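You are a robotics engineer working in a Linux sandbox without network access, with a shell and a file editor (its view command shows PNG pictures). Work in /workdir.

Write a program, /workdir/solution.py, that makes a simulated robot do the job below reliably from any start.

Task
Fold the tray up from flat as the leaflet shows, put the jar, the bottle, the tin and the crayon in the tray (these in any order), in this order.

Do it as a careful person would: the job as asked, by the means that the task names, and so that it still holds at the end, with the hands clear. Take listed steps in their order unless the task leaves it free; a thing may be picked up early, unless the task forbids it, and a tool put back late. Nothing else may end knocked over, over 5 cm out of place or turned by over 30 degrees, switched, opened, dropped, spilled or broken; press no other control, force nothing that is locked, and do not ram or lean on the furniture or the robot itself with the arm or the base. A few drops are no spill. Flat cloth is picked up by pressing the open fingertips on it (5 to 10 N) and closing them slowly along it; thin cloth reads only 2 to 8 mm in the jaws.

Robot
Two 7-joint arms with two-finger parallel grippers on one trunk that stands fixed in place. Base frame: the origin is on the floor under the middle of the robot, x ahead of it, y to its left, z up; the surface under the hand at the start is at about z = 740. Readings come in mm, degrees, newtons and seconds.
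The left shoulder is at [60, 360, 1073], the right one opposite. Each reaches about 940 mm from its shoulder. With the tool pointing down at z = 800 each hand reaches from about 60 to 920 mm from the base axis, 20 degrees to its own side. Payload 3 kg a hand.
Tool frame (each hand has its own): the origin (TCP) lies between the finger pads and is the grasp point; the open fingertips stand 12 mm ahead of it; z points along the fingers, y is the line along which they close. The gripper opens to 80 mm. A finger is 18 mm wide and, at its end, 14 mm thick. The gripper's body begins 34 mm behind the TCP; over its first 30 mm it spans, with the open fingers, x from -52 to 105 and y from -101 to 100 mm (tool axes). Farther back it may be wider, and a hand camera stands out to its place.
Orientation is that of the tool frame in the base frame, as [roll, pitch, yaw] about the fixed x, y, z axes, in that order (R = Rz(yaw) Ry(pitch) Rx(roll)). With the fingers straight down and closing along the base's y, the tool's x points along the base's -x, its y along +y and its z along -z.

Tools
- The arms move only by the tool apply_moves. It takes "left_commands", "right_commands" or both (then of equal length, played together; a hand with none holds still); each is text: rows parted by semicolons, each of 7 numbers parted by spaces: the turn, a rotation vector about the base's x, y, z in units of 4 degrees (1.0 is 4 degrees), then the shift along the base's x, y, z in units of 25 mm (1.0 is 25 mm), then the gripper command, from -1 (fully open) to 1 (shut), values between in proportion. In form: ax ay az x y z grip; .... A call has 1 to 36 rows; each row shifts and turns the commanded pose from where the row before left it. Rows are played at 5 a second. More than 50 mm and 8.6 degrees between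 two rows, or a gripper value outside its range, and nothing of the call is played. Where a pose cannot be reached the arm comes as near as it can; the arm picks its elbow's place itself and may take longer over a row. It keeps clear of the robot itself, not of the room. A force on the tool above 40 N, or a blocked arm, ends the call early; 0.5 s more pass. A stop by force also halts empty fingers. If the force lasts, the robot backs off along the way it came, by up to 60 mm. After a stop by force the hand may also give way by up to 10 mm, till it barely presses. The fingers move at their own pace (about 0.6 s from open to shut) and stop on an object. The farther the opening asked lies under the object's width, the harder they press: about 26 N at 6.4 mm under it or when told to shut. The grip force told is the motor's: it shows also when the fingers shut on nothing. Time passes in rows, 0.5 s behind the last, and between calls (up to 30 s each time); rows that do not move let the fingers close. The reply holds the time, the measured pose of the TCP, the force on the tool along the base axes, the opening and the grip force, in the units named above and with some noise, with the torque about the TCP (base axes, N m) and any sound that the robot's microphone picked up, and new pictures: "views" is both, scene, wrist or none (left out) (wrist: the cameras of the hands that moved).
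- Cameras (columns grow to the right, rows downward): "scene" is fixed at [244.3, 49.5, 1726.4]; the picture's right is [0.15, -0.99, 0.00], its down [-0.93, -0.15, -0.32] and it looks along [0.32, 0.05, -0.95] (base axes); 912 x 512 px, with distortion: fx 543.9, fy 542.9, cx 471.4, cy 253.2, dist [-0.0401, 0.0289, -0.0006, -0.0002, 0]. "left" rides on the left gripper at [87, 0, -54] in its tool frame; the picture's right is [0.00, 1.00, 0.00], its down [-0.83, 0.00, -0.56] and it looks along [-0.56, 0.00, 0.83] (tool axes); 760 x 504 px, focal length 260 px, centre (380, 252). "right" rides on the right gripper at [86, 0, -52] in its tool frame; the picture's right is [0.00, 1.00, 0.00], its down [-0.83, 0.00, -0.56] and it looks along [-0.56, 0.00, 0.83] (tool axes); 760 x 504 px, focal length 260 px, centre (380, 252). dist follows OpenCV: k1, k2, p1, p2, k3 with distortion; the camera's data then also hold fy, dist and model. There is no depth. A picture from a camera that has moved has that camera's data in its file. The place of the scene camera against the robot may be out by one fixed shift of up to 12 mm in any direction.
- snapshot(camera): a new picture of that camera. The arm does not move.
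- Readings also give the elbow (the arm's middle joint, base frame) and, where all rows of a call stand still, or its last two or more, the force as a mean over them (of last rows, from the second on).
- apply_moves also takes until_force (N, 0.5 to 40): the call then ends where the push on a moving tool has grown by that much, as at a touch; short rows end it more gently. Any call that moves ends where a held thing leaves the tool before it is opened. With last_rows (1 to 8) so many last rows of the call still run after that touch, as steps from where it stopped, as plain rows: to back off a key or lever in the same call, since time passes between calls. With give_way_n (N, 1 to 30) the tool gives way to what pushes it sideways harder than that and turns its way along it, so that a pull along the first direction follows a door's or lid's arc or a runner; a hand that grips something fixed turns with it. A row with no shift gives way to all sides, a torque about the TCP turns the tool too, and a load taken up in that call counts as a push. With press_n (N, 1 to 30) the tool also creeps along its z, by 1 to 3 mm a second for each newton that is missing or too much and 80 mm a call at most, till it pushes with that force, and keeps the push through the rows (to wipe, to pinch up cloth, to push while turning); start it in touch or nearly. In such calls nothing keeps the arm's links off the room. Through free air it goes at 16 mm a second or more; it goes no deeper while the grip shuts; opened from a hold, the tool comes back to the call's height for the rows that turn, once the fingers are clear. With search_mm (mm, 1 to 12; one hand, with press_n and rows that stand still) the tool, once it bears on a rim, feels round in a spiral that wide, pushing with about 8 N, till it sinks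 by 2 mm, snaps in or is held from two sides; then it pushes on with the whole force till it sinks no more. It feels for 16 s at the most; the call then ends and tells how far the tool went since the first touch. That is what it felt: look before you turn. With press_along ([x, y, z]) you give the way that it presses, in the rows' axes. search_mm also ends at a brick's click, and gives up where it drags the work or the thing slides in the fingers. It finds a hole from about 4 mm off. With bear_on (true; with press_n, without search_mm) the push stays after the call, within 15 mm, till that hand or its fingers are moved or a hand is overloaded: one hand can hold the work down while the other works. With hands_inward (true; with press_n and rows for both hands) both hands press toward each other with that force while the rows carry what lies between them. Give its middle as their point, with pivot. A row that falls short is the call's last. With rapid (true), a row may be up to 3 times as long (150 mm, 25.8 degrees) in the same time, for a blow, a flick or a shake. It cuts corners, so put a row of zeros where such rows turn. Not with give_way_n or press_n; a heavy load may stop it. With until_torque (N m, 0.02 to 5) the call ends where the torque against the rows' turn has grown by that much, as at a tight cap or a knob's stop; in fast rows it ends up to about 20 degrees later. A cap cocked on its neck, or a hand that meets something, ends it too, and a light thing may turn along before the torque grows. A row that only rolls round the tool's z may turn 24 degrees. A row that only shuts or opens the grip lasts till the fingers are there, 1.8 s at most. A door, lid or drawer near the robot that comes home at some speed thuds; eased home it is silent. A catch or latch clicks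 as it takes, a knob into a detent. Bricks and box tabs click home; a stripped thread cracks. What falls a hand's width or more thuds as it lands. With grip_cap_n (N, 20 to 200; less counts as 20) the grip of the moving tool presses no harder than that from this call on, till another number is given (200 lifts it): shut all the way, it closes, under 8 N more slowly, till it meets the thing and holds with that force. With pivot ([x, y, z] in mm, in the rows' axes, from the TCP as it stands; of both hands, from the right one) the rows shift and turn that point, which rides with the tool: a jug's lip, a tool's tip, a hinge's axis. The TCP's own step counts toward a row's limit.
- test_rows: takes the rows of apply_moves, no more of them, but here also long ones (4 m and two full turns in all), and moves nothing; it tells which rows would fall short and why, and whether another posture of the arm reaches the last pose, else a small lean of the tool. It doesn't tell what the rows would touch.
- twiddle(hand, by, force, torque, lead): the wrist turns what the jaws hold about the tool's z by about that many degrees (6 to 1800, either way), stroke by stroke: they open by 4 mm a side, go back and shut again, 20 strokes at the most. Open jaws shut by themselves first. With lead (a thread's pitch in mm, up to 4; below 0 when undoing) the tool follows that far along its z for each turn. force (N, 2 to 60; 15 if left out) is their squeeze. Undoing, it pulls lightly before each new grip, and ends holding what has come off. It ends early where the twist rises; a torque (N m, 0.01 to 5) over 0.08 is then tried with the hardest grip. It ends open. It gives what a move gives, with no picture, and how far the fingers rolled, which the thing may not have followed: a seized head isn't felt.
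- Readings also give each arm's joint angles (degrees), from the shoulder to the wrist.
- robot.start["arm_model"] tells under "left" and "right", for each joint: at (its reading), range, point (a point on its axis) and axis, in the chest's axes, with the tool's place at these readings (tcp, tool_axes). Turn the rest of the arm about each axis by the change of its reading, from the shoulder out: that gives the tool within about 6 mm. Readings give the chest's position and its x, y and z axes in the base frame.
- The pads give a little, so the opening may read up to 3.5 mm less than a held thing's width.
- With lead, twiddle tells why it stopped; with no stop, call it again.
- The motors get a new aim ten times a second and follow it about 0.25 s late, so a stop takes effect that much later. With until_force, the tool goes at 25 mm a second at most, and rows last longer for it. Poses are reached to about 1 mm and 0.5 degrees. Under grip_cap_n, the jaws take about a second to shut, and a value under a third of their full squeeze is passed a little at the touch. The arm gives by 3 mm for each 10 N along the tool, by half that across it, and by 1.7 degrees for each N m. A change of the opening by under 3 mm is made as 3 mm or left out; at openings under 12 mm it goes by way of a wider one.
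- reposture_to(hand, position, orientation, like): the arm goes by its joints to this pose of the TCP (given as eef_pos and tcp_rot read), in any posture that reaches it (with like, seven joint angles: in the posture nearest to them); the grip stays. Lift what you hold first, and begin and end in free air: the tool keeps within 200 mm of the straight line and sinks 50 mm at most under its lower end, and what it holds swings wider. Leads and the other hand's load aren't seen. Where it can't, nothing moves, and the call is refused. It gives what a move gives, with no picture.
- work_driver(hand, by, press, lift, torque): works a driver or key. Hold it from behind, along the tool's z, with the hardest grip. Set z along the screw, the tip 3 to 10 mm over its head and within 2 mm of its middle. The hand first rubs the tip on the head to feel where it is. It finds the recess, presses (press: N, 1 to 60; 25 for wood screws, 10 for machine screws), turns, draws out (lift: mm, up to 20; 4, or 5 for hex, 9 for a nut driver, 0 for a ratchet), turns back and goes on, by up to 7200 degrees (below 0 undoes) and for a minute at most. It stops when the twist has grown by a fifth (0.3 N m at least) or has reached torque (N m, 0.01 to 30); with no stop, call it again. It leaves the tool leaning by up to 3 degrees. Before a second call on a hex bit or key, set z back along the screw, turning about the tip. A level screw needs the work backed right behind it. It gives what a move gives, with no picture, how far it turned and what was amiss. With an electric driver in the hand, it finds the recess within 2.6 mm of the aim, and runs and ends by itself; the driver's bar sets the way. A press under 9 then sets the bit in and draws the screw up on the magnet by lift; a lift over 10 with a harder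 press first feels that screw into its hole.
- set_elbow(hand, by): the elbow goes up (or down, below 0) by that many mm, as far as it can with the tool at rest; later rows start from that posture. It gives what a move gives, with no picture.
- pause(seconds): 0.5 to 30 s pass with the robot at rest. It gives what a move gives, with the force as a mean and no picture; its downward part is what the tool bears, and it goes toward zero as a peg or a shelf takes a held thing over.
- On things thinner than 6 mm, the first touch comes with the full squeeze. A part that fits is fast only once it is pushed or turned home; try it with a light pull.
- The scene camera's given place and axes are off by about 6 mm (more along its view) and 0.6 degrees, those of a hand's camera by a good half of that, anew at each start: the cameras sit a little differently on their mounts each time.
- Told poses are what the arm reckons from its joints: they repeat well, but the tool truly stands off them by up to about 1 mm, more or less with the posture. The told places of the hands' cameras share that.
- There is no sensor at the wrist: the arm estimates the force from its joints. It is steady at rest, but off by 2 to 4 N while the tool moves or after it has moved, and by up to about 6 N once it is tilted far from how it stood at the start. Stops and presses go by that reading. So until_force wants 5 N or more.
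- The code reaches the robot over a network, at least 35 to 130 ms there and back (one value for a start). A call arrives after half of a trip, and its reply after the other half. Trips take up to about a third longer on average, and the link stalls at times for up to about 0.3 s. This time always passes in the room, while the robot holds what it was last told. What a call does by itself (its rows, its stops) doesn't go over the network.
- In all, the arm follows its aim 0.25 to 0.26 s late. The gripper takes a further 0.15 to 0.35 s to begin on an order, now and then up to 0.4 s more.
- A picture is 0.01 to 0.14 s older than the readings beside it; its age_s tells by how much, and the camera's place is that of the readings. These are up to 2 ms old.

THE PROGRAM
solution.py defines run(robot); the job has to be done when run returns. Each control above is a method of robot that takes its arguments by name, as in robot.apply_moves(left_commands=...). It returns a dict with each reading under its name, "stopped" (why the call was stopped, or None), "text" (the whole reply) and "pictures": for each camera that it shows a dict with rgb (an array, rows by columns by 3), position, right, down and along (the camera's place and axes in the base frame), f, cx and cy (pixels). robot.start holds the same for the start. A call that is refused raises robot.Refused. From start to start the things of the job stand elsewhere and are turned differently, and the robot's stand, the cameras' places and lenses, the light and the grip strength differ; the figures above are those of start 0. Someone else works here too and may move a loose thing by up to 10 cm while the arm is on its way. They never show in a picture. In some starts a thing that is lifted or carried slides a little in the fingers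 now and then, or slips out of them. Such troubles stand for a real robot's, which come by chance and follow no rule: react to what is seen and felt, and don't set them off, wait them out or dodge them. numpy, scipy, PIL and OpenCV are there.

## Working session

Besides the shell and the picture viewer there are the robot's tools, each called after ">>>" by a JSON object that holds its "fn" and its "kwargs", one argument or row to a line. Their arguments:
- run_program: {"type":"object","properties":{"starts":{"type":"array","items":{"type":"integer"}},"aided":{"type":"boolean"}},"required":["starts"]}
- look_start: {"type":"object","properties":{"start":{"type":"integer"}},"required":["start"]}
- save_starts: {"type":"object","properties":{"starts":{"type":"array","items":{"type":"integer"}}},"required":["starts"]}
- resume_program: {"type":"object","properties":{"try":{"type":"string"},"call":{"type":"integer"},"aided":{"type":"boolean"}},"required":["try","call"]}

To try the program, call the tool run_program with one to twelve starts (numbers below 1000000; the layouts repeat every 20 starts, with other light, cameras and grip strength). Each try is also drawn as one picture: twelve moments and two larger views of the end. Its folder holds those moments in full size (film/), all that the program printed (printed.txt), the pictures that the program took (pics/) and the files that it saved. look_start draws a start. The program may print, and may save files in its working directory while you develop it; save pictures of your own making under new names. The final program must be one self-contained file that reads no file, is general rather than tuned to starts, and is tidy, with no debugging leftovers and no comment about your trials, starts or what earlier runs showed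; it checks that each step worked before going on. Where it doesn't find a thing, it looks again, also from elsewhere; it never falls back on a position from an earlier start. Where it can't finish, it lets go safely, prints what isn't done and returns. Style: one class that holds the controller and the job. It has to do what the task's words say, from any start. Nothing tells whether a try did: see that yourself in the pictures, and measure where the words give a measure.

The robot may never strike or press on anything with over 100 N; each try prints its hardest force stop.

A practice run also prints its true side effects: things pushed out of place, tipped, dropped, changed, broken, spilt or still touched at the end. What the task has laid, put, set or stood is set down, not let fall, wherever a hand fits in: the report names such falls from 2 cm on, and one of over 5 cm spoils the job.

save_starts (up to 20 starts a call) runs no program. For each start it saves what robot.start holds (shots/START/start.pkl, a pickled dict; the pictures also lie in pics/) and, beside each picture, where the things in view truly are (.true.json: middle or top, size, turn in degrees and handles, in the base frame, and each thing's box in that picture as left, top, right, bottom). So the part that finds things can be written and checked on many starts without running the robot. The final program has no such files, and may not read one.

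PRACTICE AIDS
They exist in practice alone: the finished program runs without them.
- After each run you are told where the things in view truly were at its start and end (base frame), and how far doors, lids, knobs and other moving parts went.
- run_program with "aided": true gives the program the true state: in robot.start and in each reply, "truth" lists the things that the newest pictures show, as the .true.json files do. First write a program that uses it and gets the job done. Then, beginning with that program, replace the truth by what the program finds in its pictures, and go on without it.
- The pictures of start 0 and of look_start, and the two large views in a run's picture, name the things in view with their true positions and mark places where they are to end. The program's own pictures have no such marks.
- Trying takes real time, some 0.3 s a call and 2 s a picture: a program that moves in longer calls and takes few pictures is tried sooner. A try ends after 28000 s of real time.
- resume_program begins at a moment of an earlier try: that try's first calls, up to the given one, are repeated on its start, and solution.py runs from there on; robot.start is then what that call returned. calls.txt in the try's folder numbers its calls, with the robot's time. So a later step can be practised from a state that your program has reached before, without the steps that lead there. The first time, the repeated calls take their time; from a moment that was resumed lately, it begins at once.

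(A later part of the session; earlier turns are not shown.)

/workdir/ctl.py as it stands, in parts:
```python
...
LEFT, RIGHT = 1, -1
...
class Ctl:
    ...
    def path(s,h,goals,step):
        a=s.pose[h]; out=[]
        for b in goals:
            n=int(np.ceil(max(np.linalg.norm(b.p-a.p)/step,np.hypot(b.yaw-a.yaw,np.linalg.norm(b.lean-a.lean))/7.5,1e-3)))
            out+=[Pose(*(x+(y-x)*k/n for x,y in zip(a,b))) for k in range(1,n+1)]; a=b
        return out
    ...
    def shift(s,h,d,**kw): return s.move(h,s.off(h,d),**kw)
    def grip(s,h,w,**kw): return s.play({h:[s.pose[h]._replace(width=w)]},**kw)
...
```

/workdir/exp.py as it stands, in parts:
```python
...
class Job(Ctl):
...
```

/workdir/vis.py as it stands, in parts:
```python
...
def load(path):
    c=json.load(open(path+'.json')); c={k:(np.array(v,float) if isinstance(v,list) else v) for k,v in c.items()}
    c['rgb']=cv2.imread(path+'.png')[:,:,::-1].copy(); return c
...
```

>>> {"fn": "resume_program", "kwargs": {
  "try": "030_start0",
  "call": 86,
  "aided": true
}}

```text
start 0: the program ran to its end; ended at 223 s after 7 calls; force stops 0; side effects: touch up right side is still touched; touch up right inner is still touched; touch up right roll is still touched; picture: runs/031_start0/film.png
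truly, at the start (base frame, mm): tray middle [610.0, 150.0, 759.0], turned -90.0 degrees; jar middle [660.0, 481.0, 784.0], turned -46.0 degrees; tray inside top [614.0, 150.0, 761.0], turned -90.0 degrees; bottle middle [771.0, -107.0, 784.0], turned 103.0 degrees; tin middle [570.0, 428.0, 770.0], turned -179.0 degrees; crayon middle [523.0, -148.0, 767.0], turned 35.0 degrees; tray left inner wall middle [610.0, 352.0, 759.0], turned to 0.0 degrees (shut 90.0, open 0.0); tray left wall top middle [610.0, 320.0, 759.0], turned to 0.0 degrees (shut 90.0, open 0.0); tray left front ear middle [516.0, 285.0, 759.0], turned to 0.0 degrees (shut 90.0, open 0.0); tray left outer wall middle [610.0, 287.0, 759.0], turned to 0.0 degrees (shut 90.0, open 0.0); tray right inner wall middle [610.0, -52.0, 759.0], turned to 0.0 degrees (shut 90.0, open 0.0); tray left back ear middle [704.0, 285.0, 759.0], turned to 0.0 degrees (shut 90.0, open 0.0); tray right wall top middle [610.0, -20.0, 759.0], turned to 0.0 degrees (shut 90.0, open 0.0); tray right outer wall middle [610.0, 12.0, 759.0], turned to 0.0 degrees (shut 90.0, open 0.0); tray right front ear middle [516.0, 15.0, 759.0], turned to 0.0 degrees (shut 90.0, open 0.0); tray front wall middle [514.0, 150.0, 759.0], turned to 0.0 degrees (shut 90.0, open 0.0)
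truly, at the end (base frame, mm): tray middle [503.0, 152.0, 759.0], turned 92.0 degrees; jar middle [660.0, 481.0, 784.0], turned -46.0 degrees; tray inside top [499.0, 152.0, 761.0], turned 92.0 degrees; bottle middle [771.0, -107.0, 784.0], turned 103.0 degrees; tin middle [360.0, 450.0, 752.0], turned -179.0 degrees; crayon middle [360.0, -150.0, 749.0], turned 35.0 degrees; tray right inner wall middle [500.0, 249.0, 791.0], turned to 94.5 degrees (shut 90.0, open 0.0); tray right outer wall middle [499.0, 261.0, 789.0], turned to 89.1 degrees (shut 90.0, open 0.0); tray right wall top middle [499.0, 258.0, 818.0], turned to 76.0 degrees (shut 90.0, open 0.0); tray right back ear middle [460.0, 256.0, 790.0], turned to 89.5 degrees (shut 90.0, open 0.0); tray left outer wall middle [507.0, 15.0, 760.0], turned to 0.3 degrees (shut 90.0, open 0.0); tray left back ear middle [434.0, 15.0, 787.0], turned to -8.4 degrees (shut 90.0, open 0.0); tray back wall middle [434.0, 150.0, 789.0], turned to 85.3 degrees (shut 90.0, open 0.0); tray left front ear middle [580.0, 20.0, 787.0], turned to -9.6 degrees (shut 90.0, open 0.0); tray front wall middle [571.0, 154.0, 789.0], turned to 86.1 degrees (shut 90.0, open 0.0); tray left wall top middle [508.0, -18.0, 760.0], turned to 0.0 degrees (shut 90.0, open 0.0)
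truly, parts that move: tray left inner wall turns from 90 (shut) to 0 (open) degrees: 0 at the start, 0 to 0 on the way, -0 at the end; tray left wall top turns from 90 (shut) to 0 (open) degrees: 0 at the start, 0 to 0 on the way, 0 at the end; tray left front ear turns from 90 (shut) to 0 (open) degrees: 0 at the start, -9.6 to 0 on the way, -9.6 at the end; tray left outer wall turns from 90 (shut) to 0 (open) degrees: 0 at the start, 0 to 0.3 on the way, 0.3 at the end; tray right inner wall turns from 90 (shut) to 0 (open) degrees: 0 at the start, 0 to 94.5 on the way, 94.5 at the end; tray left back ear turns from 90 (shut) to 0 (open) degrees: 0 at the start, -8.4 to 0 on the way, -8.4 at the end; tray right wall top turns from 90 (shut) to 0 (open) degrees: 0 at the start, 0 to 94.3 on the way, 76 at the end; tray right outer wall turns from 90 (shut) to 0 (open) degrees: 0 at the start, 0 to 90.4 on the way, 89.1 at the end
  T F=85 B=85 LF=-10 LB=-8 RB=90 Ro=90 Rt=92 Ri=42 | 502 149 759 y91 t0
deep l 500 242 786.0 e 0.0 -0.2 -0.6 F 1 -2 0 o33.6 j3=24
  T F=85 B=85 LF=-10 LB=-8 RB=90 Ro=90 Rt=92 Ri=61 | 502 149 759 y91 t0
w26 l 500 246 786.1 e 0.5 -0.2 -0.5 F -1 -3 -1 o28.1 j3=24
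  T F=86 B=85 LF=-10 LB=-8 RB=90 Ro=89 Rt=94 Ri=63 | 502 150 759 y91 t0
w19 l 500 250 785.9 e 0.2 0.1 -0.7 F -0 -3 -0 o22.1 j3=25
  T F=86 B=85 LF=-10 LB=-8 RB=90 Ro=89 Rt=89 Ri=75 | 502 151 760 y91 t0
w0 l 500 253 786.3 e 0.2 0.1 -0.3 F -0 -2 3 o17.0 j3=24
  T F=86 B=85 LF=-10 LB=-8 RB=90 Ro=89 Rt=77 Ri=93 | 503 152 759 y92 t0
shut l 500 253 786.3 e 0.2 0.1 -0.3 F 0 -1 2 o16.8 j3=24
  T F=86 B=85 LF=-10 LB=-8 RB=90 Ro=89 Rt=77 Ri=93 | 503 152 759 y92 t0
open l 500 254 786.6 e -0.0 0.3 0.0 F -0 -1 0 o26.6 j3=24
  T F=86 B=85 LF=-10 LB=-8 RB=90 Ro=89 Rt=76 Ri=94 | 503 152 759 y92 t0
```

```bash
cd /workdir && cat ctl.py
```

```text
from collections import namedtuple
import numpy as np
from scipy.spatial.transform import Rotation
np.set_printoptions(precision=1,suppress=True,linewidth=160)
LEFT, RIGHT = 1, -1
NAME = {LEFT: 'left', RIGHT: 'right'}
DOWN = Rotation.from_matrix(np.diag([-1., 1., -1.]))
TOP=758.; TIP=12.6
Pose = namedtuple('Pose', 'p yaw lean width')
SH={'tray front wall':'F','tray back wall':'B','tray left front ear':'LF','tray left back ear':'LB','tray right front ear':'RF','tray right back ear':'RB','tray left outer wall':'Lo','tray left wall top':'Lt','tray left inner wall':'Li','tray right outer wall':'Ro','tray right wall top':'Rt','tray right inner wall':'Ri'}
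def about_z(a): return Rotation.from_euler('z', a, degrees=True)
def attitude(yaw, lean):
    return Rotation.from_rotvec([-lean[1], lean[0], 0], degrees=True) * about_z(yaw) * DOWN
def polar(a): return np.array([np.cos(np.radians(a)), np.sin(np.radians(a))])
class Frame:
    def __init__(s,x,y,yaw): s.c=np.array([x,y,TOP]); s.yaw=yaw; s.Q=about_z(yaw)
    def P(s,p): return s.c+s.Q.apply(p)
    def pose(s,p,yaw,width,lean=(0,0),tip=(0,0,TIP)):
        lean=s.Q.apply([*lean,0])[:2]; yaw=yaw+s.yaw
        return Pose(s.P(p)-attitude(yaw,lean).apply(tip),yaw,lean,width)
class Ctl:
    def __init__(s,robot):
        s.robot=robot; s.last=robot.start; s.pose={}; s.T={}; s.model=robot.start['arm_model']
        for h in NAME: s.sync(h,s.last[NAME[h]+'_opening'])
        s.learn(s.last)
    def read(s,h,k): return np.array(s.last[NAME[h]+'_'+k],float)
    def sync(s,h,width=None):
        R=Rotation.from_euler('xyz',s.read(h,'tcp_rot'),degrees=True)
        up=-R.as_matrix()[:,2]; lean=up[:2]/np.sinc(np.arccos(min(up[2],1))/np.pi)*180/np.pi
        yaw=(attitude(0,lean).inv()*R*DOWN.inv()*Rotation.identity()).as_rotvec(degrees=True)
        M=(Rotation.from_rotvec([lean[1],-lean[0],0],degrees=True)*R*DOWN.inv()).as_matrix()
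        yaw=np.degrees(np.arctan2(M[1,0],M[0,0])); yaw=(yaw+180+65*h)%360-180-65*h
        s.pose[h]=Pose(s.read(h,'eef_pos'),yaw,lean,s.pose[h].width if width is None else width)
    def rows(s,h,path):
        out=[]
        for b in path:
            a=s.pose[h]
            turn=(attitude(b.yaw,b.lean)*attitude(a.yaw,a.lean).inv()).as_rotvec(degrees=True)
            out.append(' '.join('%.4f'%v for v in (*turn/4,*(b.p-a.p)/25,np.clip(1-b.width/40,-1,1)))); s.pose[h]=b
        return '; '.join(out)
    def play(s,paths,tag='',look=False,**kw):
        n=max(map(len,paths.values()))
        paths={h:list(P)+[P[-1]]*(n-len(P)) for h,P in paths.items()}
        for i in range(0,n,36):
            s.last=s.robot.apply_moves(views=('scene' if look is True else look) if look and i+36>=n else 'none',**{NAME[h]+'_commands':s.rows(h,P[i:i+36]) for h,P in paths.items()},**kw)
            if s.last['stopped']: break
        s.show(paths,tag)
        if s.last['stopped'] or 'press_n' in kw:
            for h in paths: s.sync(h)
        elif max(np.linalg.norm(s.pose[h].p-s.read(h,'eef_pos')) for h in paths)>15:
            s.show(paths,'SHORT'); s.snap(); raise SystemExit('fell short')
        return s.last['stopped']
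    def path(s,h,goals,step):
        a=s.pose[h]; out=[]
        for b in goals:
            n=int(np.ceil(max(np.linalg.norm(b.p-a.p)/step,np.hypot(b.yaw-a.yaw,np.linalg.norm(b.lean-a.lean))/7.5,1e-3)))
            out+=[Pose(*(x+(y-x)*k/n for x,y in zip(a,b))) for k in range(1,n+1)]; a=b
        return out
    def move(s,h,*goals,step=35,**kw): return s.play({h:s.path(h,goals,step)},**kw)
    def both(s,goals,step=35,**kw): return s.play({h:s.path(h,g,step) for h,g in goals.items()},**kw)
    def off(s,h,d): return s.pose[h]._replace(p=s.pose[h].p+d)
    def shift(s,h,d,**kw): return s.move(h,s.off(h,d),**kw)
    def grip(s,h,w,**kw): return s.play({h:[s.pose[h]._replace(width=w)]},**kw)
    def show(s,hs,tag):
        L=s.last
        if tag:
            for h in hs: print(tag,NAME[h][0],'%.0f %.0f %.1f'%tuple(s.read(h,'eef_pos')),'e %.1f %.1f %.1f'%tuple(s.read(h,'eef_pos')-s.pose[h].p),'F %.0f %.0f %.0f'%tuple(s.read(h,'wrist_force')),'o%.1f'%s.read(h,'opening'),'j3=%.0f'%s.read(h,'joint angles')[2])
        for k in L:
            if not any(w in k for w in ('stopped','text','time_s','eef_pos','tcp_rot','wrist_','opening','grasp_force','joint angles','elbow','allow a turn','stops so far','mean force','still pressing','chest','truth','pictures','arm_model')): print('    KEY',k,str(L[k])[:160])
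        if L['stopped'] and 'as much as was' not in L['stopped']: print('  STOP',L['stopped'][:90])
        if L.get('pictures'): s.learn(L)
    def learn(s,L):
        T={t['name']:t for t in L.get('truth',[])}; s.T.update(T)
        if not T: return
        print('  T',' '.join(f"{SH[n]}={T[n]['now']:.0f}" for n in SH if n in T and (abs(T[n]['now'])>0.9 or len(SH[n])==1)), '| %d %d %d y%d t%d'%(*T['tray']['centre'],T['tray']['yaw'],T['tray']['tilt']) if 'tray' in T else None)
        if 'tray' in T:
            t=T['tray']; yaw=(t['yaw']+180)%180-90
            ax=[T[n]['axis'] for n in SH if n in T and 'outer' in n]
            e=[np.array(T[n]['pivot'][:2]) for n in ('tray left outer wall','tray right outer wall') if n in T]
            if len(e)==2: e=e[0]-e[1]; yaw=(np.degrees(np.arctan2(e[1],e[0])))%180-90
            s.tray=Frame(*t['centre'][:2],yaw)
    def snap(s,c='scene'): s.learn(s.robot.snapshot(camera=c))
    def bear(s,h,force,side=(0,0),tag='bear'):
        zero=s.read(h,'wrist_force'); s.shift(h,[0,0,-16],step=2,until_force=8)
        out=s.pose[h].p[:2]-[60,360*h]; out/=np.linalg.norm(out)
        for _ in range(5):
            miss=np.array([*side,force])-(s.read(h,'wrist_force')-zero)
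            if np.linalg.norm(miss)<2.5: break
            d=np.clip(-0.4*miss,-6,6); d[:2]=np.clip(d[:2],-1.5,1.5)+0.28*d[2]*out
            s.shift(h,d,step=3)
        s.show([h],tag)
    def chain(s,h,q):
        m=s.model[NAME[h]]; R=np.eye(3); t=np.zeros(3); pts=[]
        for angle,at,point,axis in zip(q,m['at'],m['point'],m['axis']):
            pts.append(R@point+t)
            J=Rotation.from_rotvec(np.array(axis)*(angle-at),degrees=True).as_matrix()
            t=t+R@(point-J@point); R=R@J
        return R@m['tcp']+t,R@np.array(m['tool_axes']).T,pts
    def posture(s,h,pose,swing):
        from scipy.optimize import least_squares
        m=s.model[NAME[h]]; p=pose.p-s.last['chest position']; R=attitude(pose.yaw,pose.lean)
        out=p[:2]-m['point'][0][:2]; az=np.degrees(np.arctan2(out[1],out[0])); side=h*np.r_[polar(az+90),0]
        def miss(q):
            tcp,axes,pts=s.chain(h,q)
            return np.r_[tcp-p,(Rotation.from_matrix(axes)*R.inv()).as_rotvec()*300,0.05*((pts[3]-pts[0])@side-swing)]
        lo,hi=np.array(m['range']).T; lo[1]=0
        seed=np.clip([-h*az-45,35,60,120,-45,45,h*(pose.yaw-az)+25],lo+6,hi-6)
        r=least_squares(miss,seed,bounds=(lo+4,hi-4),xtol=1e-4,ftol=1e-4,max_nfev=40)
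        return r.x,r.fun
    def hover(s,h,pose,swing=130,tag=''):
        rise=TOP+135-s.pose[h].p[2]
        if rise>5: s.shift(h,[0,0,rise])
        if abs(pose.width-s.pose[h].width)>1: s.grip(h,pose.width)
        goal=pose; pose=pose._replace(p=np.r_[pose.p[:2],max(pose.p[2],TOP+135)])
        q,_=s.posture(h,pose,swing)
        t=s.last['time_s']
        s.last=s.robot.reposture_to(hand=NAME[h],position=pose.p.tolist(),orientation=attitude(pose.yaw,pose.lean).as_euler('xyz',degrees=True).tolist(),like=q.tolist())
        s.pose[h]=pose
        if s.last['stopped']: raise SystemExit('hover stopped '+s.last['stopped'])
        if tag: print('  hover %.1fs'%(s.last['time_s']-t),q.round(),s.read(h,'joint angles').round())
        s.show([h],tag)
```

```bash
cd /workdir && cat exp.py && cat solution.py && cat vis.py mont.py
```

```text
from ctl import *
class Job(Ctl):
    def home(s,h,yaw=None): return Pose(np.array([520.,330.*h,960.]),-90*h if yaw is None else yaw,np.zeros(2),s.pose[h].width)
    def park(s):
        tr=s.tray
        for h,n in ((LEFT,'tin'),(RIGHT,'crayon')):
            c=np.array(s.T[n]['centre'],float); yaw=0 if n=='tin' else (s.T[n]['yaw']+90)%180-90
            at=lambda c,z,w: Pose(np.array([c[0],c[1],z]),yaw,np.zeros(2),w)
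            s.move(h,at(c,880,80),at(c,772.5,80)); s.grip(h,0)
            q=tr.P([-250,300*h,0])
            s.move(h,at(c,792,0),at(q,792,0),at(q,755,0),step=25); s.grip(h,80); s.move(h,at(q,880,80),s.home(h),tag='home')
    def drag(s,h,dist):
        at=lambda z: s.tray.pose([30,0,z],-180*h,80,(-32,0),(-8.5,0,11.8))
        s.move(h,at(100),at(8))
        s.shift(h,[0,0,-10],step=2,until_force=8)
        s.shift(h,[0,0,-2.5],step=1.3,tag='load')
        s.shift(h,[-dist,0,0],step=3,tag='drag')
        s.shift(h,[0,0,15],look=True)
    def wall(s,h,peak):
        """h pushes, -h holds"""
        tr=s.tray
        at=lambda z: tr.pose([20,-52*h,z],180*h,80)
        K=(8.7,0,TIP); lean=35
        def arc(phi,bias,deep=10):
            e=polar(180-phi); n=polar(270-phi); t=polar(180-max(phi,90-lean))
            v,z=np.array([-66,1.5])+e*(60-bias)+n*1.5-t*deep
            return tr.pose([v,92*h,z],-180*h,0,(-lean,0),K)
        p=arc(0,-10,6)
        s.hover(-h,at(130),160); s.hover(h,p._replace(p=p.p+[0,0,120]),100)
        s.move(-h,at(9))
        s.bear(-h,28,(2,0))
        s.move(h,p._replace(p=p.p+[0,0,20]),p)
        s.move(h,arc(0,6,6),step=4)
        A=np.linspace(0,peak,25)[1:]
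        for part in (A,):
            s.move(h,*[arc(a,np.interp(a,[0,50],[6,1]),np.interp(a,[0,20,60,140],[6,10,8,12])) for a in part],tag='arc',look=True)
        s.robot.pause(seconds=10)
        s.move(h,*[arc(a,2) for a in np.linspace(peak,60,8)[1:]])
        s.both({h:[s.off(h,[-20,0,60])],-h:[at(12),at(110)]},look=True)
    def turn(s,h,goal):
        tr=s.tray
        s.move(-h,s.home(-h),tag='away')
        at=lambda f,z,w: f.pose([-67,0,z],-90*h,w,tip=(0,0,0))
        s.hover(h,at(tr,130,50),80); s.move(h,at(tr,47,50))
        s.grip(h,0,tag='pinch')
        s.shift(h,[0,0,10])
        s.move(h,at(Frame(*goal[:2],tr.yaw),55,0),step=15)
        s.move(h,*[at(Frame(*goal[:2],tr.yaw+h*a),55,0) for a in range(6,91,6)])
        s.move(h,*[at(Frame(*goal[:2],tr.yaw+h*a),55,0) for a in range(96,181,6)])
        s.shift(h,[0,0,-10],step=4,tag='down'); s.grip(h,50); s.shift(h,[0,0,80])
        s.move(h,s.home(h),look=True,tag='home')
    def palm(s,h,force=16):
        at=lambda z: s.tray.pose([0,70*h,z],-90*h,0)
        s.hover(h,at(130),160); s.move(h,at(24)); s.bear(h,force,tag='palm')
    def leave(s,h):
        s.move(h,s.off(h,[0,0,12]),step=4); s.move(h,s.off(h,[0,0,90]),s.home(h,s.pose[h].yaw))
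    def ears(s,h,peak=143):
        tr=s.tray
        def at(side,psi,z=28,gap=0):
            d=polar(psi); m=polar(psi-90)
            u,n=42*d+(1.5+gap+10*abs(m[0])+(26 if psi<90 else 17)*abs(m[1]))*m
            return tr.pose([side*(66+0.18*z-n),h*(105+u),z+0.18*max(n,0)*0],-90*h,0)
        s.hover(h,at(-1,0,130,8),130)
        for side in (-1,1):
            s.move(h,at(side,0,80,8),at(side,0,28,8))
            s.move(h,*[at(side,a) for a in np.linspace(0,peak,16)],tag='ear',look=True)
            s.robot.pause(seconds=7)
            s.move(h,*[at(side,a) for a in np.linspace(peak,70,8)[1:]],at(side,70,80),look=True)
    def end(s,h):
        tr=s.tray
        def lift(u,z,v=-53,yaw=90,lean=35,w=0):
            c,sn=polar(yaw)
            return tr.pose([v,h*u,z],yaw*h,w,(0,lean*h),(8.7*sn,-h*(14+w/2)*c,TIP))
        def arc(a):
            u,z=[108,1.5]+polar(a)*np.interp(a,[0,30],[115,112])
            return lift(u,z,np.interp(a,[20,75],[-53,0]),np.interp(a,[25,85],[90,0]),np.interp(a,[25,60],[35,25]),np.interp(a,[70,92],[0,41]))
        def panel(phi,r): return np.array([109,59.5])+7*polar(90+phi/2)+r*polar(90+phi)+1.5*polar(phi)
        def over(phi): return lift(*panel(phi,np.interp(phi,[10,65],[48,42])),0,0,25,41)
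        def astride(phi,out=110.5):
            lean=np.interp(phi,[100,150,180],[25,6,0]); u,z=panel(phi,np.interp(phi,[65,105,140],[28,29,41]))
            w=(out-u)/polar(lean)[0]
            return tr.pose([0,h*u,z],0,w,(0,lean*h),(0,-h*w/2,TIP))
        s.hover(h,lift(243,120),100)
        s.move(h,lift(243,15),lift(243,-5)); s.move(h,lift(224,-5),step=4)
        s.move(h,*map(arc,np.linspace(0,92,19)[1:]),tag='up',look=True)
        s.move(h,*map(over,(15,25,35,45,55,65)),tag='p65',look='both')
        for part in ((72,80,88),(96,104,112),(120,128,136),(142,148,154),(160,165,170)):
            if part[0]==142: s.shift(-h,[0,0,12],step=4)
            s.move(h,*map(astride,part),tag='p%d'%part[-1],look='both')
        s.grip(h,0,tag='shut',look='both')
import sys; sys.path.insert(0,'/workdir')
from exp import *
def run(robot):
    j=Job(robot); j.tray=tr=Frame(502,149,1.3); h=LEFT
    at=lambda u,z,w: tr.pose([0,h*(110.5+u)/2,z],0,w)
    j.move(h,at(72,22,38.5),at(77,16,33.5),step=4,look=True,tag='deep')
    j.shift(-h,[0,0,12],step=4)
    j.move(h,at(84,16,26.5),look=True,tag='w26')
    j.move(h,at(91,16,19.5),look=True,tag='w19')
    j.move(h,at(98,16,0),look='both',tag='w0')
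    j.grip(h,0,look='both',tag='shut')
    j.grip(h,26,look='both',tag='open')
import cv2, numpy as np, json
def load(path):
    c=json.load(open(path+'.json')); c={k:(np.array(v,float) if isinstance(v,list) else v) for k,v in c.items()}
    c['rgb']=cv2.imread(path+'.png')[:,:,::-1].copy(); return c
def project(c,P):
    d=np.asarray(P,float)-c['position']; z=d@c['along']; z=np.where(z>1,z,np.nan)
    x=d@c['right']/z; y=d@c['down']/z
    if 'dist' in c:
        k1,k2,p1,p2,k3=c['dist']; r=x*x+y*y; g=1+k1*r+k2*r*r+k3*r**3
        x,y=x*g+2*p1*x*y+p2*(r+2*x*x), y*g+p1*(r+2*y*y)+2*p2*x*y
    return np.stack([c['cx']+c['f']*x,c['cy']+c.get('fy',c['f'])*y],-1)
def rect(c,x0,x1,y0,y1,z,s):
    X,Y=np.meshgrid(np.arange(x1,x0,-1/s),np.arange(y1,y0,-1/s),indexing='ij')
    uv=np.nan_to_num(project(c,np.stack([X,Y,0*X+z],-1)),nan=-9).astype(np.float32)
    return cv2.remap(c['rgb'],uv[...,0],uv[...,1],cv2.INTER_CUBIC)
import sys,glob,cv2,numpy as np
# mont.py run camera [cols] [scale] [x0 y0 x1 y1] ; optional IDX env
import os
run=glob.glob('runs/%s*'%sys.argv[1])[0]; cam=sys.argv[2]
cols=int(sys.argv[3]) if len(sys.argv)>3 else 3; sc=float(sys.argv[4]) if len(sys.argv)>4 else 0.5
box=list(map(int,sys.argv[5:9])) if len(sys.argv)>8 else None
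fs=sorted(glob.glob(f'{run}/film/*.png' if cam=='film' else f'{run}/pics/*_{cam}.png'))
if 'IDX' in os.environ: fs=eval('[fs[i] for i in %s]'%os.environ['IDX']) if ',' in os.environ['IDX'] and ':' not in os.environ['IDX'] else eval('fs[%s]'%os.environ['IDX'])
ims=[]
for f in fs:
    a=cv2.imread(f)
    if box: a=a[box[1]:box[3],box[0]:box[2]]
    a=cv2.resize(a,None,fx=sc,fy=sc,interpolation=cv2.INTER_AREA if sc<1 else cv2.INTER_CUBIC)
    cv2.putText(a,os.path.basename(f)[:-4],(3,14),0,0.45,(0,0,255),1); ims.append(a)
while len(ims)%cols: ims.append(ims[0]*0)
cv2.imwrite('tmp/m.jpg',np.vstack([np.hstack(ims[i:i+cols]) for i in range(0,len(ims),cols)]))
```

View /workdir/start0/pics/000_scene.png

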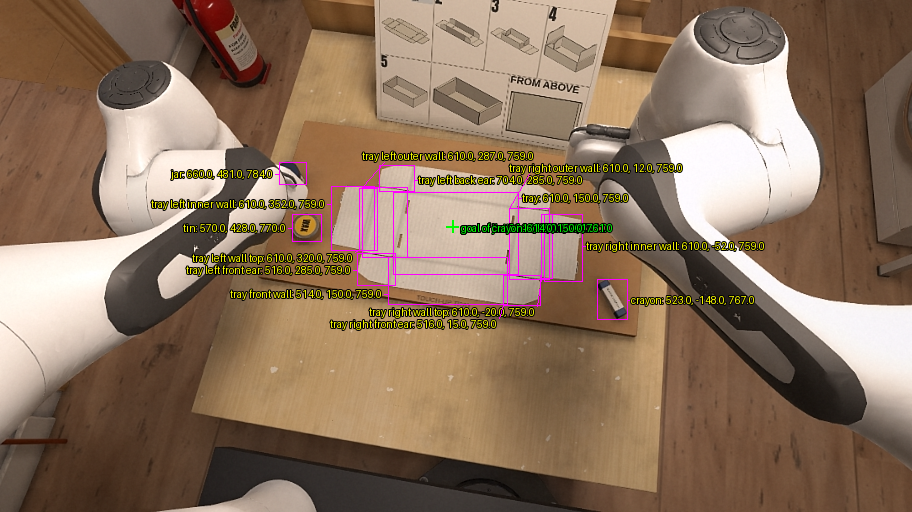

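```bash
cd /workdir && ls runs | tail -5 && cat runs/031_start0/printed.txt && ls runs/031_start0/pics && tail -12 runs/031_start0/calls.txt | cut -c1-200 && python3 mont.py 031 left 2 1
```

```text
027_start0
028_start0
029_start0
030_start0
031_start0
  T F=85 B=85 LF=-10 LB=-8 RB=90 Ro=90 Rt=92 Ri=42 | 502 149 759 y91 t0
deep l 500 242 786.0 e 0.0 -0.2 -0.6 F 1 -2 0 o33.6 j3=24
  T F=85 B=85 LF=-10 LB=-8 RB=90 Ro=90 Rt=92 Ri=61 | 502 149 759 y91 t0
w26 l 500 246 786.1 e 0.5 -0.2 -0.5 F -1 -3 -1 o28.1 j3=24
  T F=86 B=85 LF=-10 LB=-8 RB=90 Ro=89 Rt=94 Ri=63 | 502 150 759 y91 t0
w19 l 500 250 785.9 e 0.2 0.1 -0.7 F -0 -3 -0 o22.1 j3=25
  T F=86 B=85 LF=-10 LB=-8 RB=90 Ro=89 Rt=89 Ri=75 | 502 151 760 y91 t0
w0 l 500 253 786.3 e 0.2 0.1 -0.3 F -0 -2 3 o17.0 j3=24
  T F=86 B=85 LF=-10 LB=-8 RB=90 Ro=89 Rt=77 Ri=93 | 503 152 759 y92 t0
shut l 500 253 786.3 e 0.2 0.1 -0.3 F 0 -1 2 o16.8 j3=24
  T F=86 B=85 LF=-10 LB=-8 RB=90 Ro=89 Rt=77 Ri=93 | 503 152 759 y92 t0
open l 500 254 786.6 e -0.0 0.3 0.0 F -0 -1 0 o26.6 j3=24
  T F=86 B=85 LF=-10 LB=-8 RB=90 Ro=89 Rt=76 Ri=94 | 503 152 759 y92 t0
117_left.json
117_left.png
117_scene.json
117_scene.png
118_scene.json
118_scene.png
120_scene.json
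120_scene.png
121_scene.json
121_scene.png
122_left.json
122_left.png
122_scene.json
122_scene.png
123_left.json
123_left.png
123_scene.json
123_scene.png
124_left.json
124_left.png
124_scene.json
124_scene.png
82 206.5 s apply_moves
83 208.3 s apply_moves
84 209.6 s apply_moves
85 210.8 s apply_moves
86 212.6 s apply_moves
87 214.8 s apply_moves
88 216.0 s apply_moves
89 217.3 s apply_moves
90 218.7 s apply_moves
91 220.6 s apply_moves
92 221.4 s apply_moves
93 223.1 s apply_moves
```

View /workdir/tmp/m.jpg

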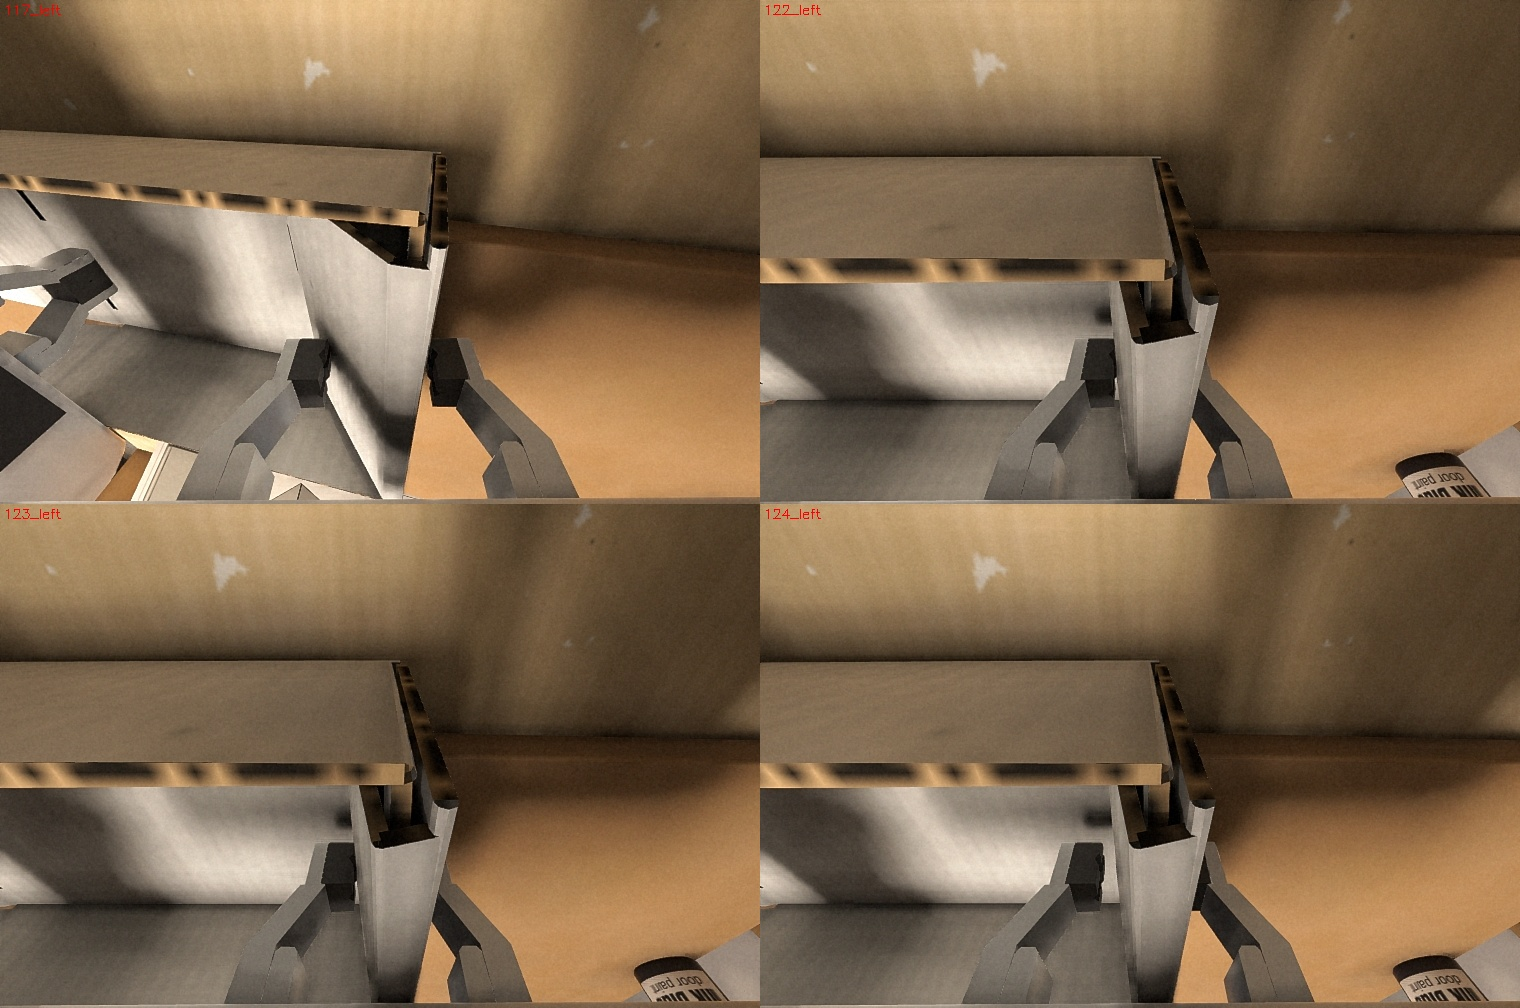

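```bash
cd /workdir && cat runs/030_start0/printed.txt; python3 - <<'E'
import json
T=json.load(open('shots/0/pics/000_scene.true.json'))
T=T if isinstance(T,list) else T.get('things',T)
for t in T:
    if any(k in t['name'] for k in ('left','tray')) and 'right' not in t['name']: print({k:v for k,v in t.items() if k!='box'})
E
```

```text
  T F=86 B=84 LF=-10 LB=-8 RF=87 RB=87 | 501 150 759 y92 t0
  T F=86 B=84 LF=-10 LB=-8 RF=87 RB=87 | 501 150 759 y92 t0
up l 496 291 868.8 e -0.6 0.3 0.5 F -0 1 1 o41.3 j3=76
  T F=86 B=84 LF=-10 LB=-8 RF=89 RB=89 Ro=87 Rt=6 Ri=5 | 502 148 759 y91 t0
p65 l 498 255 840.0 e -0.0 0.2 0.6 F -2 0 2 o41.8 j3=65
  T F=86 B=84 LF=-10 LB=-8 RF=90 RB=90 Ro=90 Rt=47 Ri=12 | 502 148 759 y91 t0
p88 l 498 249 829.0 e -0.1 0.4 0.7 F 1 -2 5 o37.2 j3=62
  T F=86 B=84 LF=-10 LB=-8 RF=89 RB=89 Ro=88 Rt=70 Ri=12 | 502 149 759 y91 t0
p112 l 498 247 817.2 e 0.2 0.2 1.2 F -2 2 4 o40.3 j3=55
  T F=85 B=85 LF=-10 LB=-8 RF=90 RB=91 Ro=90 Rt=89 Ri=14 | 502 149 759 y91 t0
p136 l 498 245 802.4 e -0.4 -0.0 1.1 F -3 -3 4 o37.4 j3=41
  T F=85 B=85 LF=-10 LB=-8 RF=90 RB=90 Ro=90 Rt=92 Ri=42 | 502 149 759 y91 t0
p154 l 498 248 795.0 e -0.3 0.1 0.8 F -2 -1 2 o28.3 j3=31
  T F=86 B=86 LF=-10 LB=-8 RF=90 RB=90 Ro=90 Rt=98 Ri=52 | 502 151 759 y92 t0
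p170 l 499 251 793.2 e 0.5 -1.6 2.9 F -2 -4 9 o21.6 j3=28
  T F=86 B=86 LF=-10 LB=-8 RF=90 RB=90 Ro=89 Rt=98 Ri=62 | 503 152 759 y92 t0
shut l 499 251 793.0 e 0.5 -1.0 2.7 F -2 -4 7 o21.1 j3=28
  T F=86 B=86 LF=-10 LB=-8 RF=90 RB=90 Ro=89 Rt=97 Ri=64 | 503 152 759 y92 t0
{'name': 'tray', 'centre': [610.0, 150.0, 759.0], 'size': [216.0, 133.0, 3.0], 'yaw': -90.0, 'tilt': 0, 'foot_top_z': [758.0, 761.0]}
{'name': 'tray inside', 'top': [614.0, 150.0, 761.0], 'size': [172.0, 106.0], 'yaw': -90.0}
{'name': 'tray left inner wall', 'centre': [610.0, 352.0, 759.0], 'handles': [[610.0, 372.0, 759.0]], 'moves': 'turns', 'axis': [1.0, 0.0, 0.0], 'pivot': [610.0, 323.0, 759.0], 'now': 0.0, 'shut_open': [90.0, 0.0]}
{'name': 'tray left wall top', 'centre': [610.0, 320.0, 759.0], 'moves': 'turns', 'axis': [1.0, 0.0, 0.0], 'pivot': [610.0, 316.0, 759.0], 'now': 0.0, 'shut_open': [90.0, 0.0]}
{'name': 'tray left front ear', 'centre': [516.0, 285.0, 759.0], 'handles': [[520.0, 309.0, 759.0]], 'moves': 'turns', 'axis': [1.0, 0.0, 0.0], 'pivot': [514.0, 255.0, 759.0], 'now': 0.0, 'shut_open': [90.0, 0.0]}
{'name': 'tray left outer wall', 'centre': [610.0, 287.0, 759.0], 'moves': 'turns', 'axis': [1.0, 0.0, 0.0], 'pivot': [610.0, 258.0, 759.0], 'now': 0.0, 'shut_open': [90.0, 0.0]}
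{'name': 'tray left back ear', 'centre': [704.0, 285.0, 759.0], 'handles': [[700.0, 309.0, 759.0]], 'moves': 'turns', 'axis': [1.0, 0.0, 0.0], 'pivot': [706.0, 255.0, 759.0], 'now': 0.0, 'shut_open': [90.0, 0.0]}
{'name': 'tray front wall', 'centre': [514.0, 150.0, 759.0], 'moves': 'turns', 'axis': [0.0, 1.0, 0.0], 'pivot': [544.0, 150.0, 759.0], 'now': 0.0, 'shut_open': [90.0, 0.0]}
```

```bash
cd /workdir && cat > solution.py <<'E'
import sys; sys.path.insert(0,'/workdir')
from exp import *
def run(robot):
    j=Job(robot); h=LEFT
    j.shift(h,[0,0,3.5],look=True,tag='up')
    for k in range(3):
        j.grip(h,0,look=True,tag='shut')
        j.grip(h,22,look=True,tag='open')
    j.grip(h,0,look='both',tag='shut')
    j.shift(h,[0,0,-5],step=2,look='both',tag='down')
    j.grip(h,30,look='both',tag='open')
    j.shift(h,[0,0,60],look='both',tag='away')
    print(j.last['text'][:1500])
E
```

```text
(no output)
```

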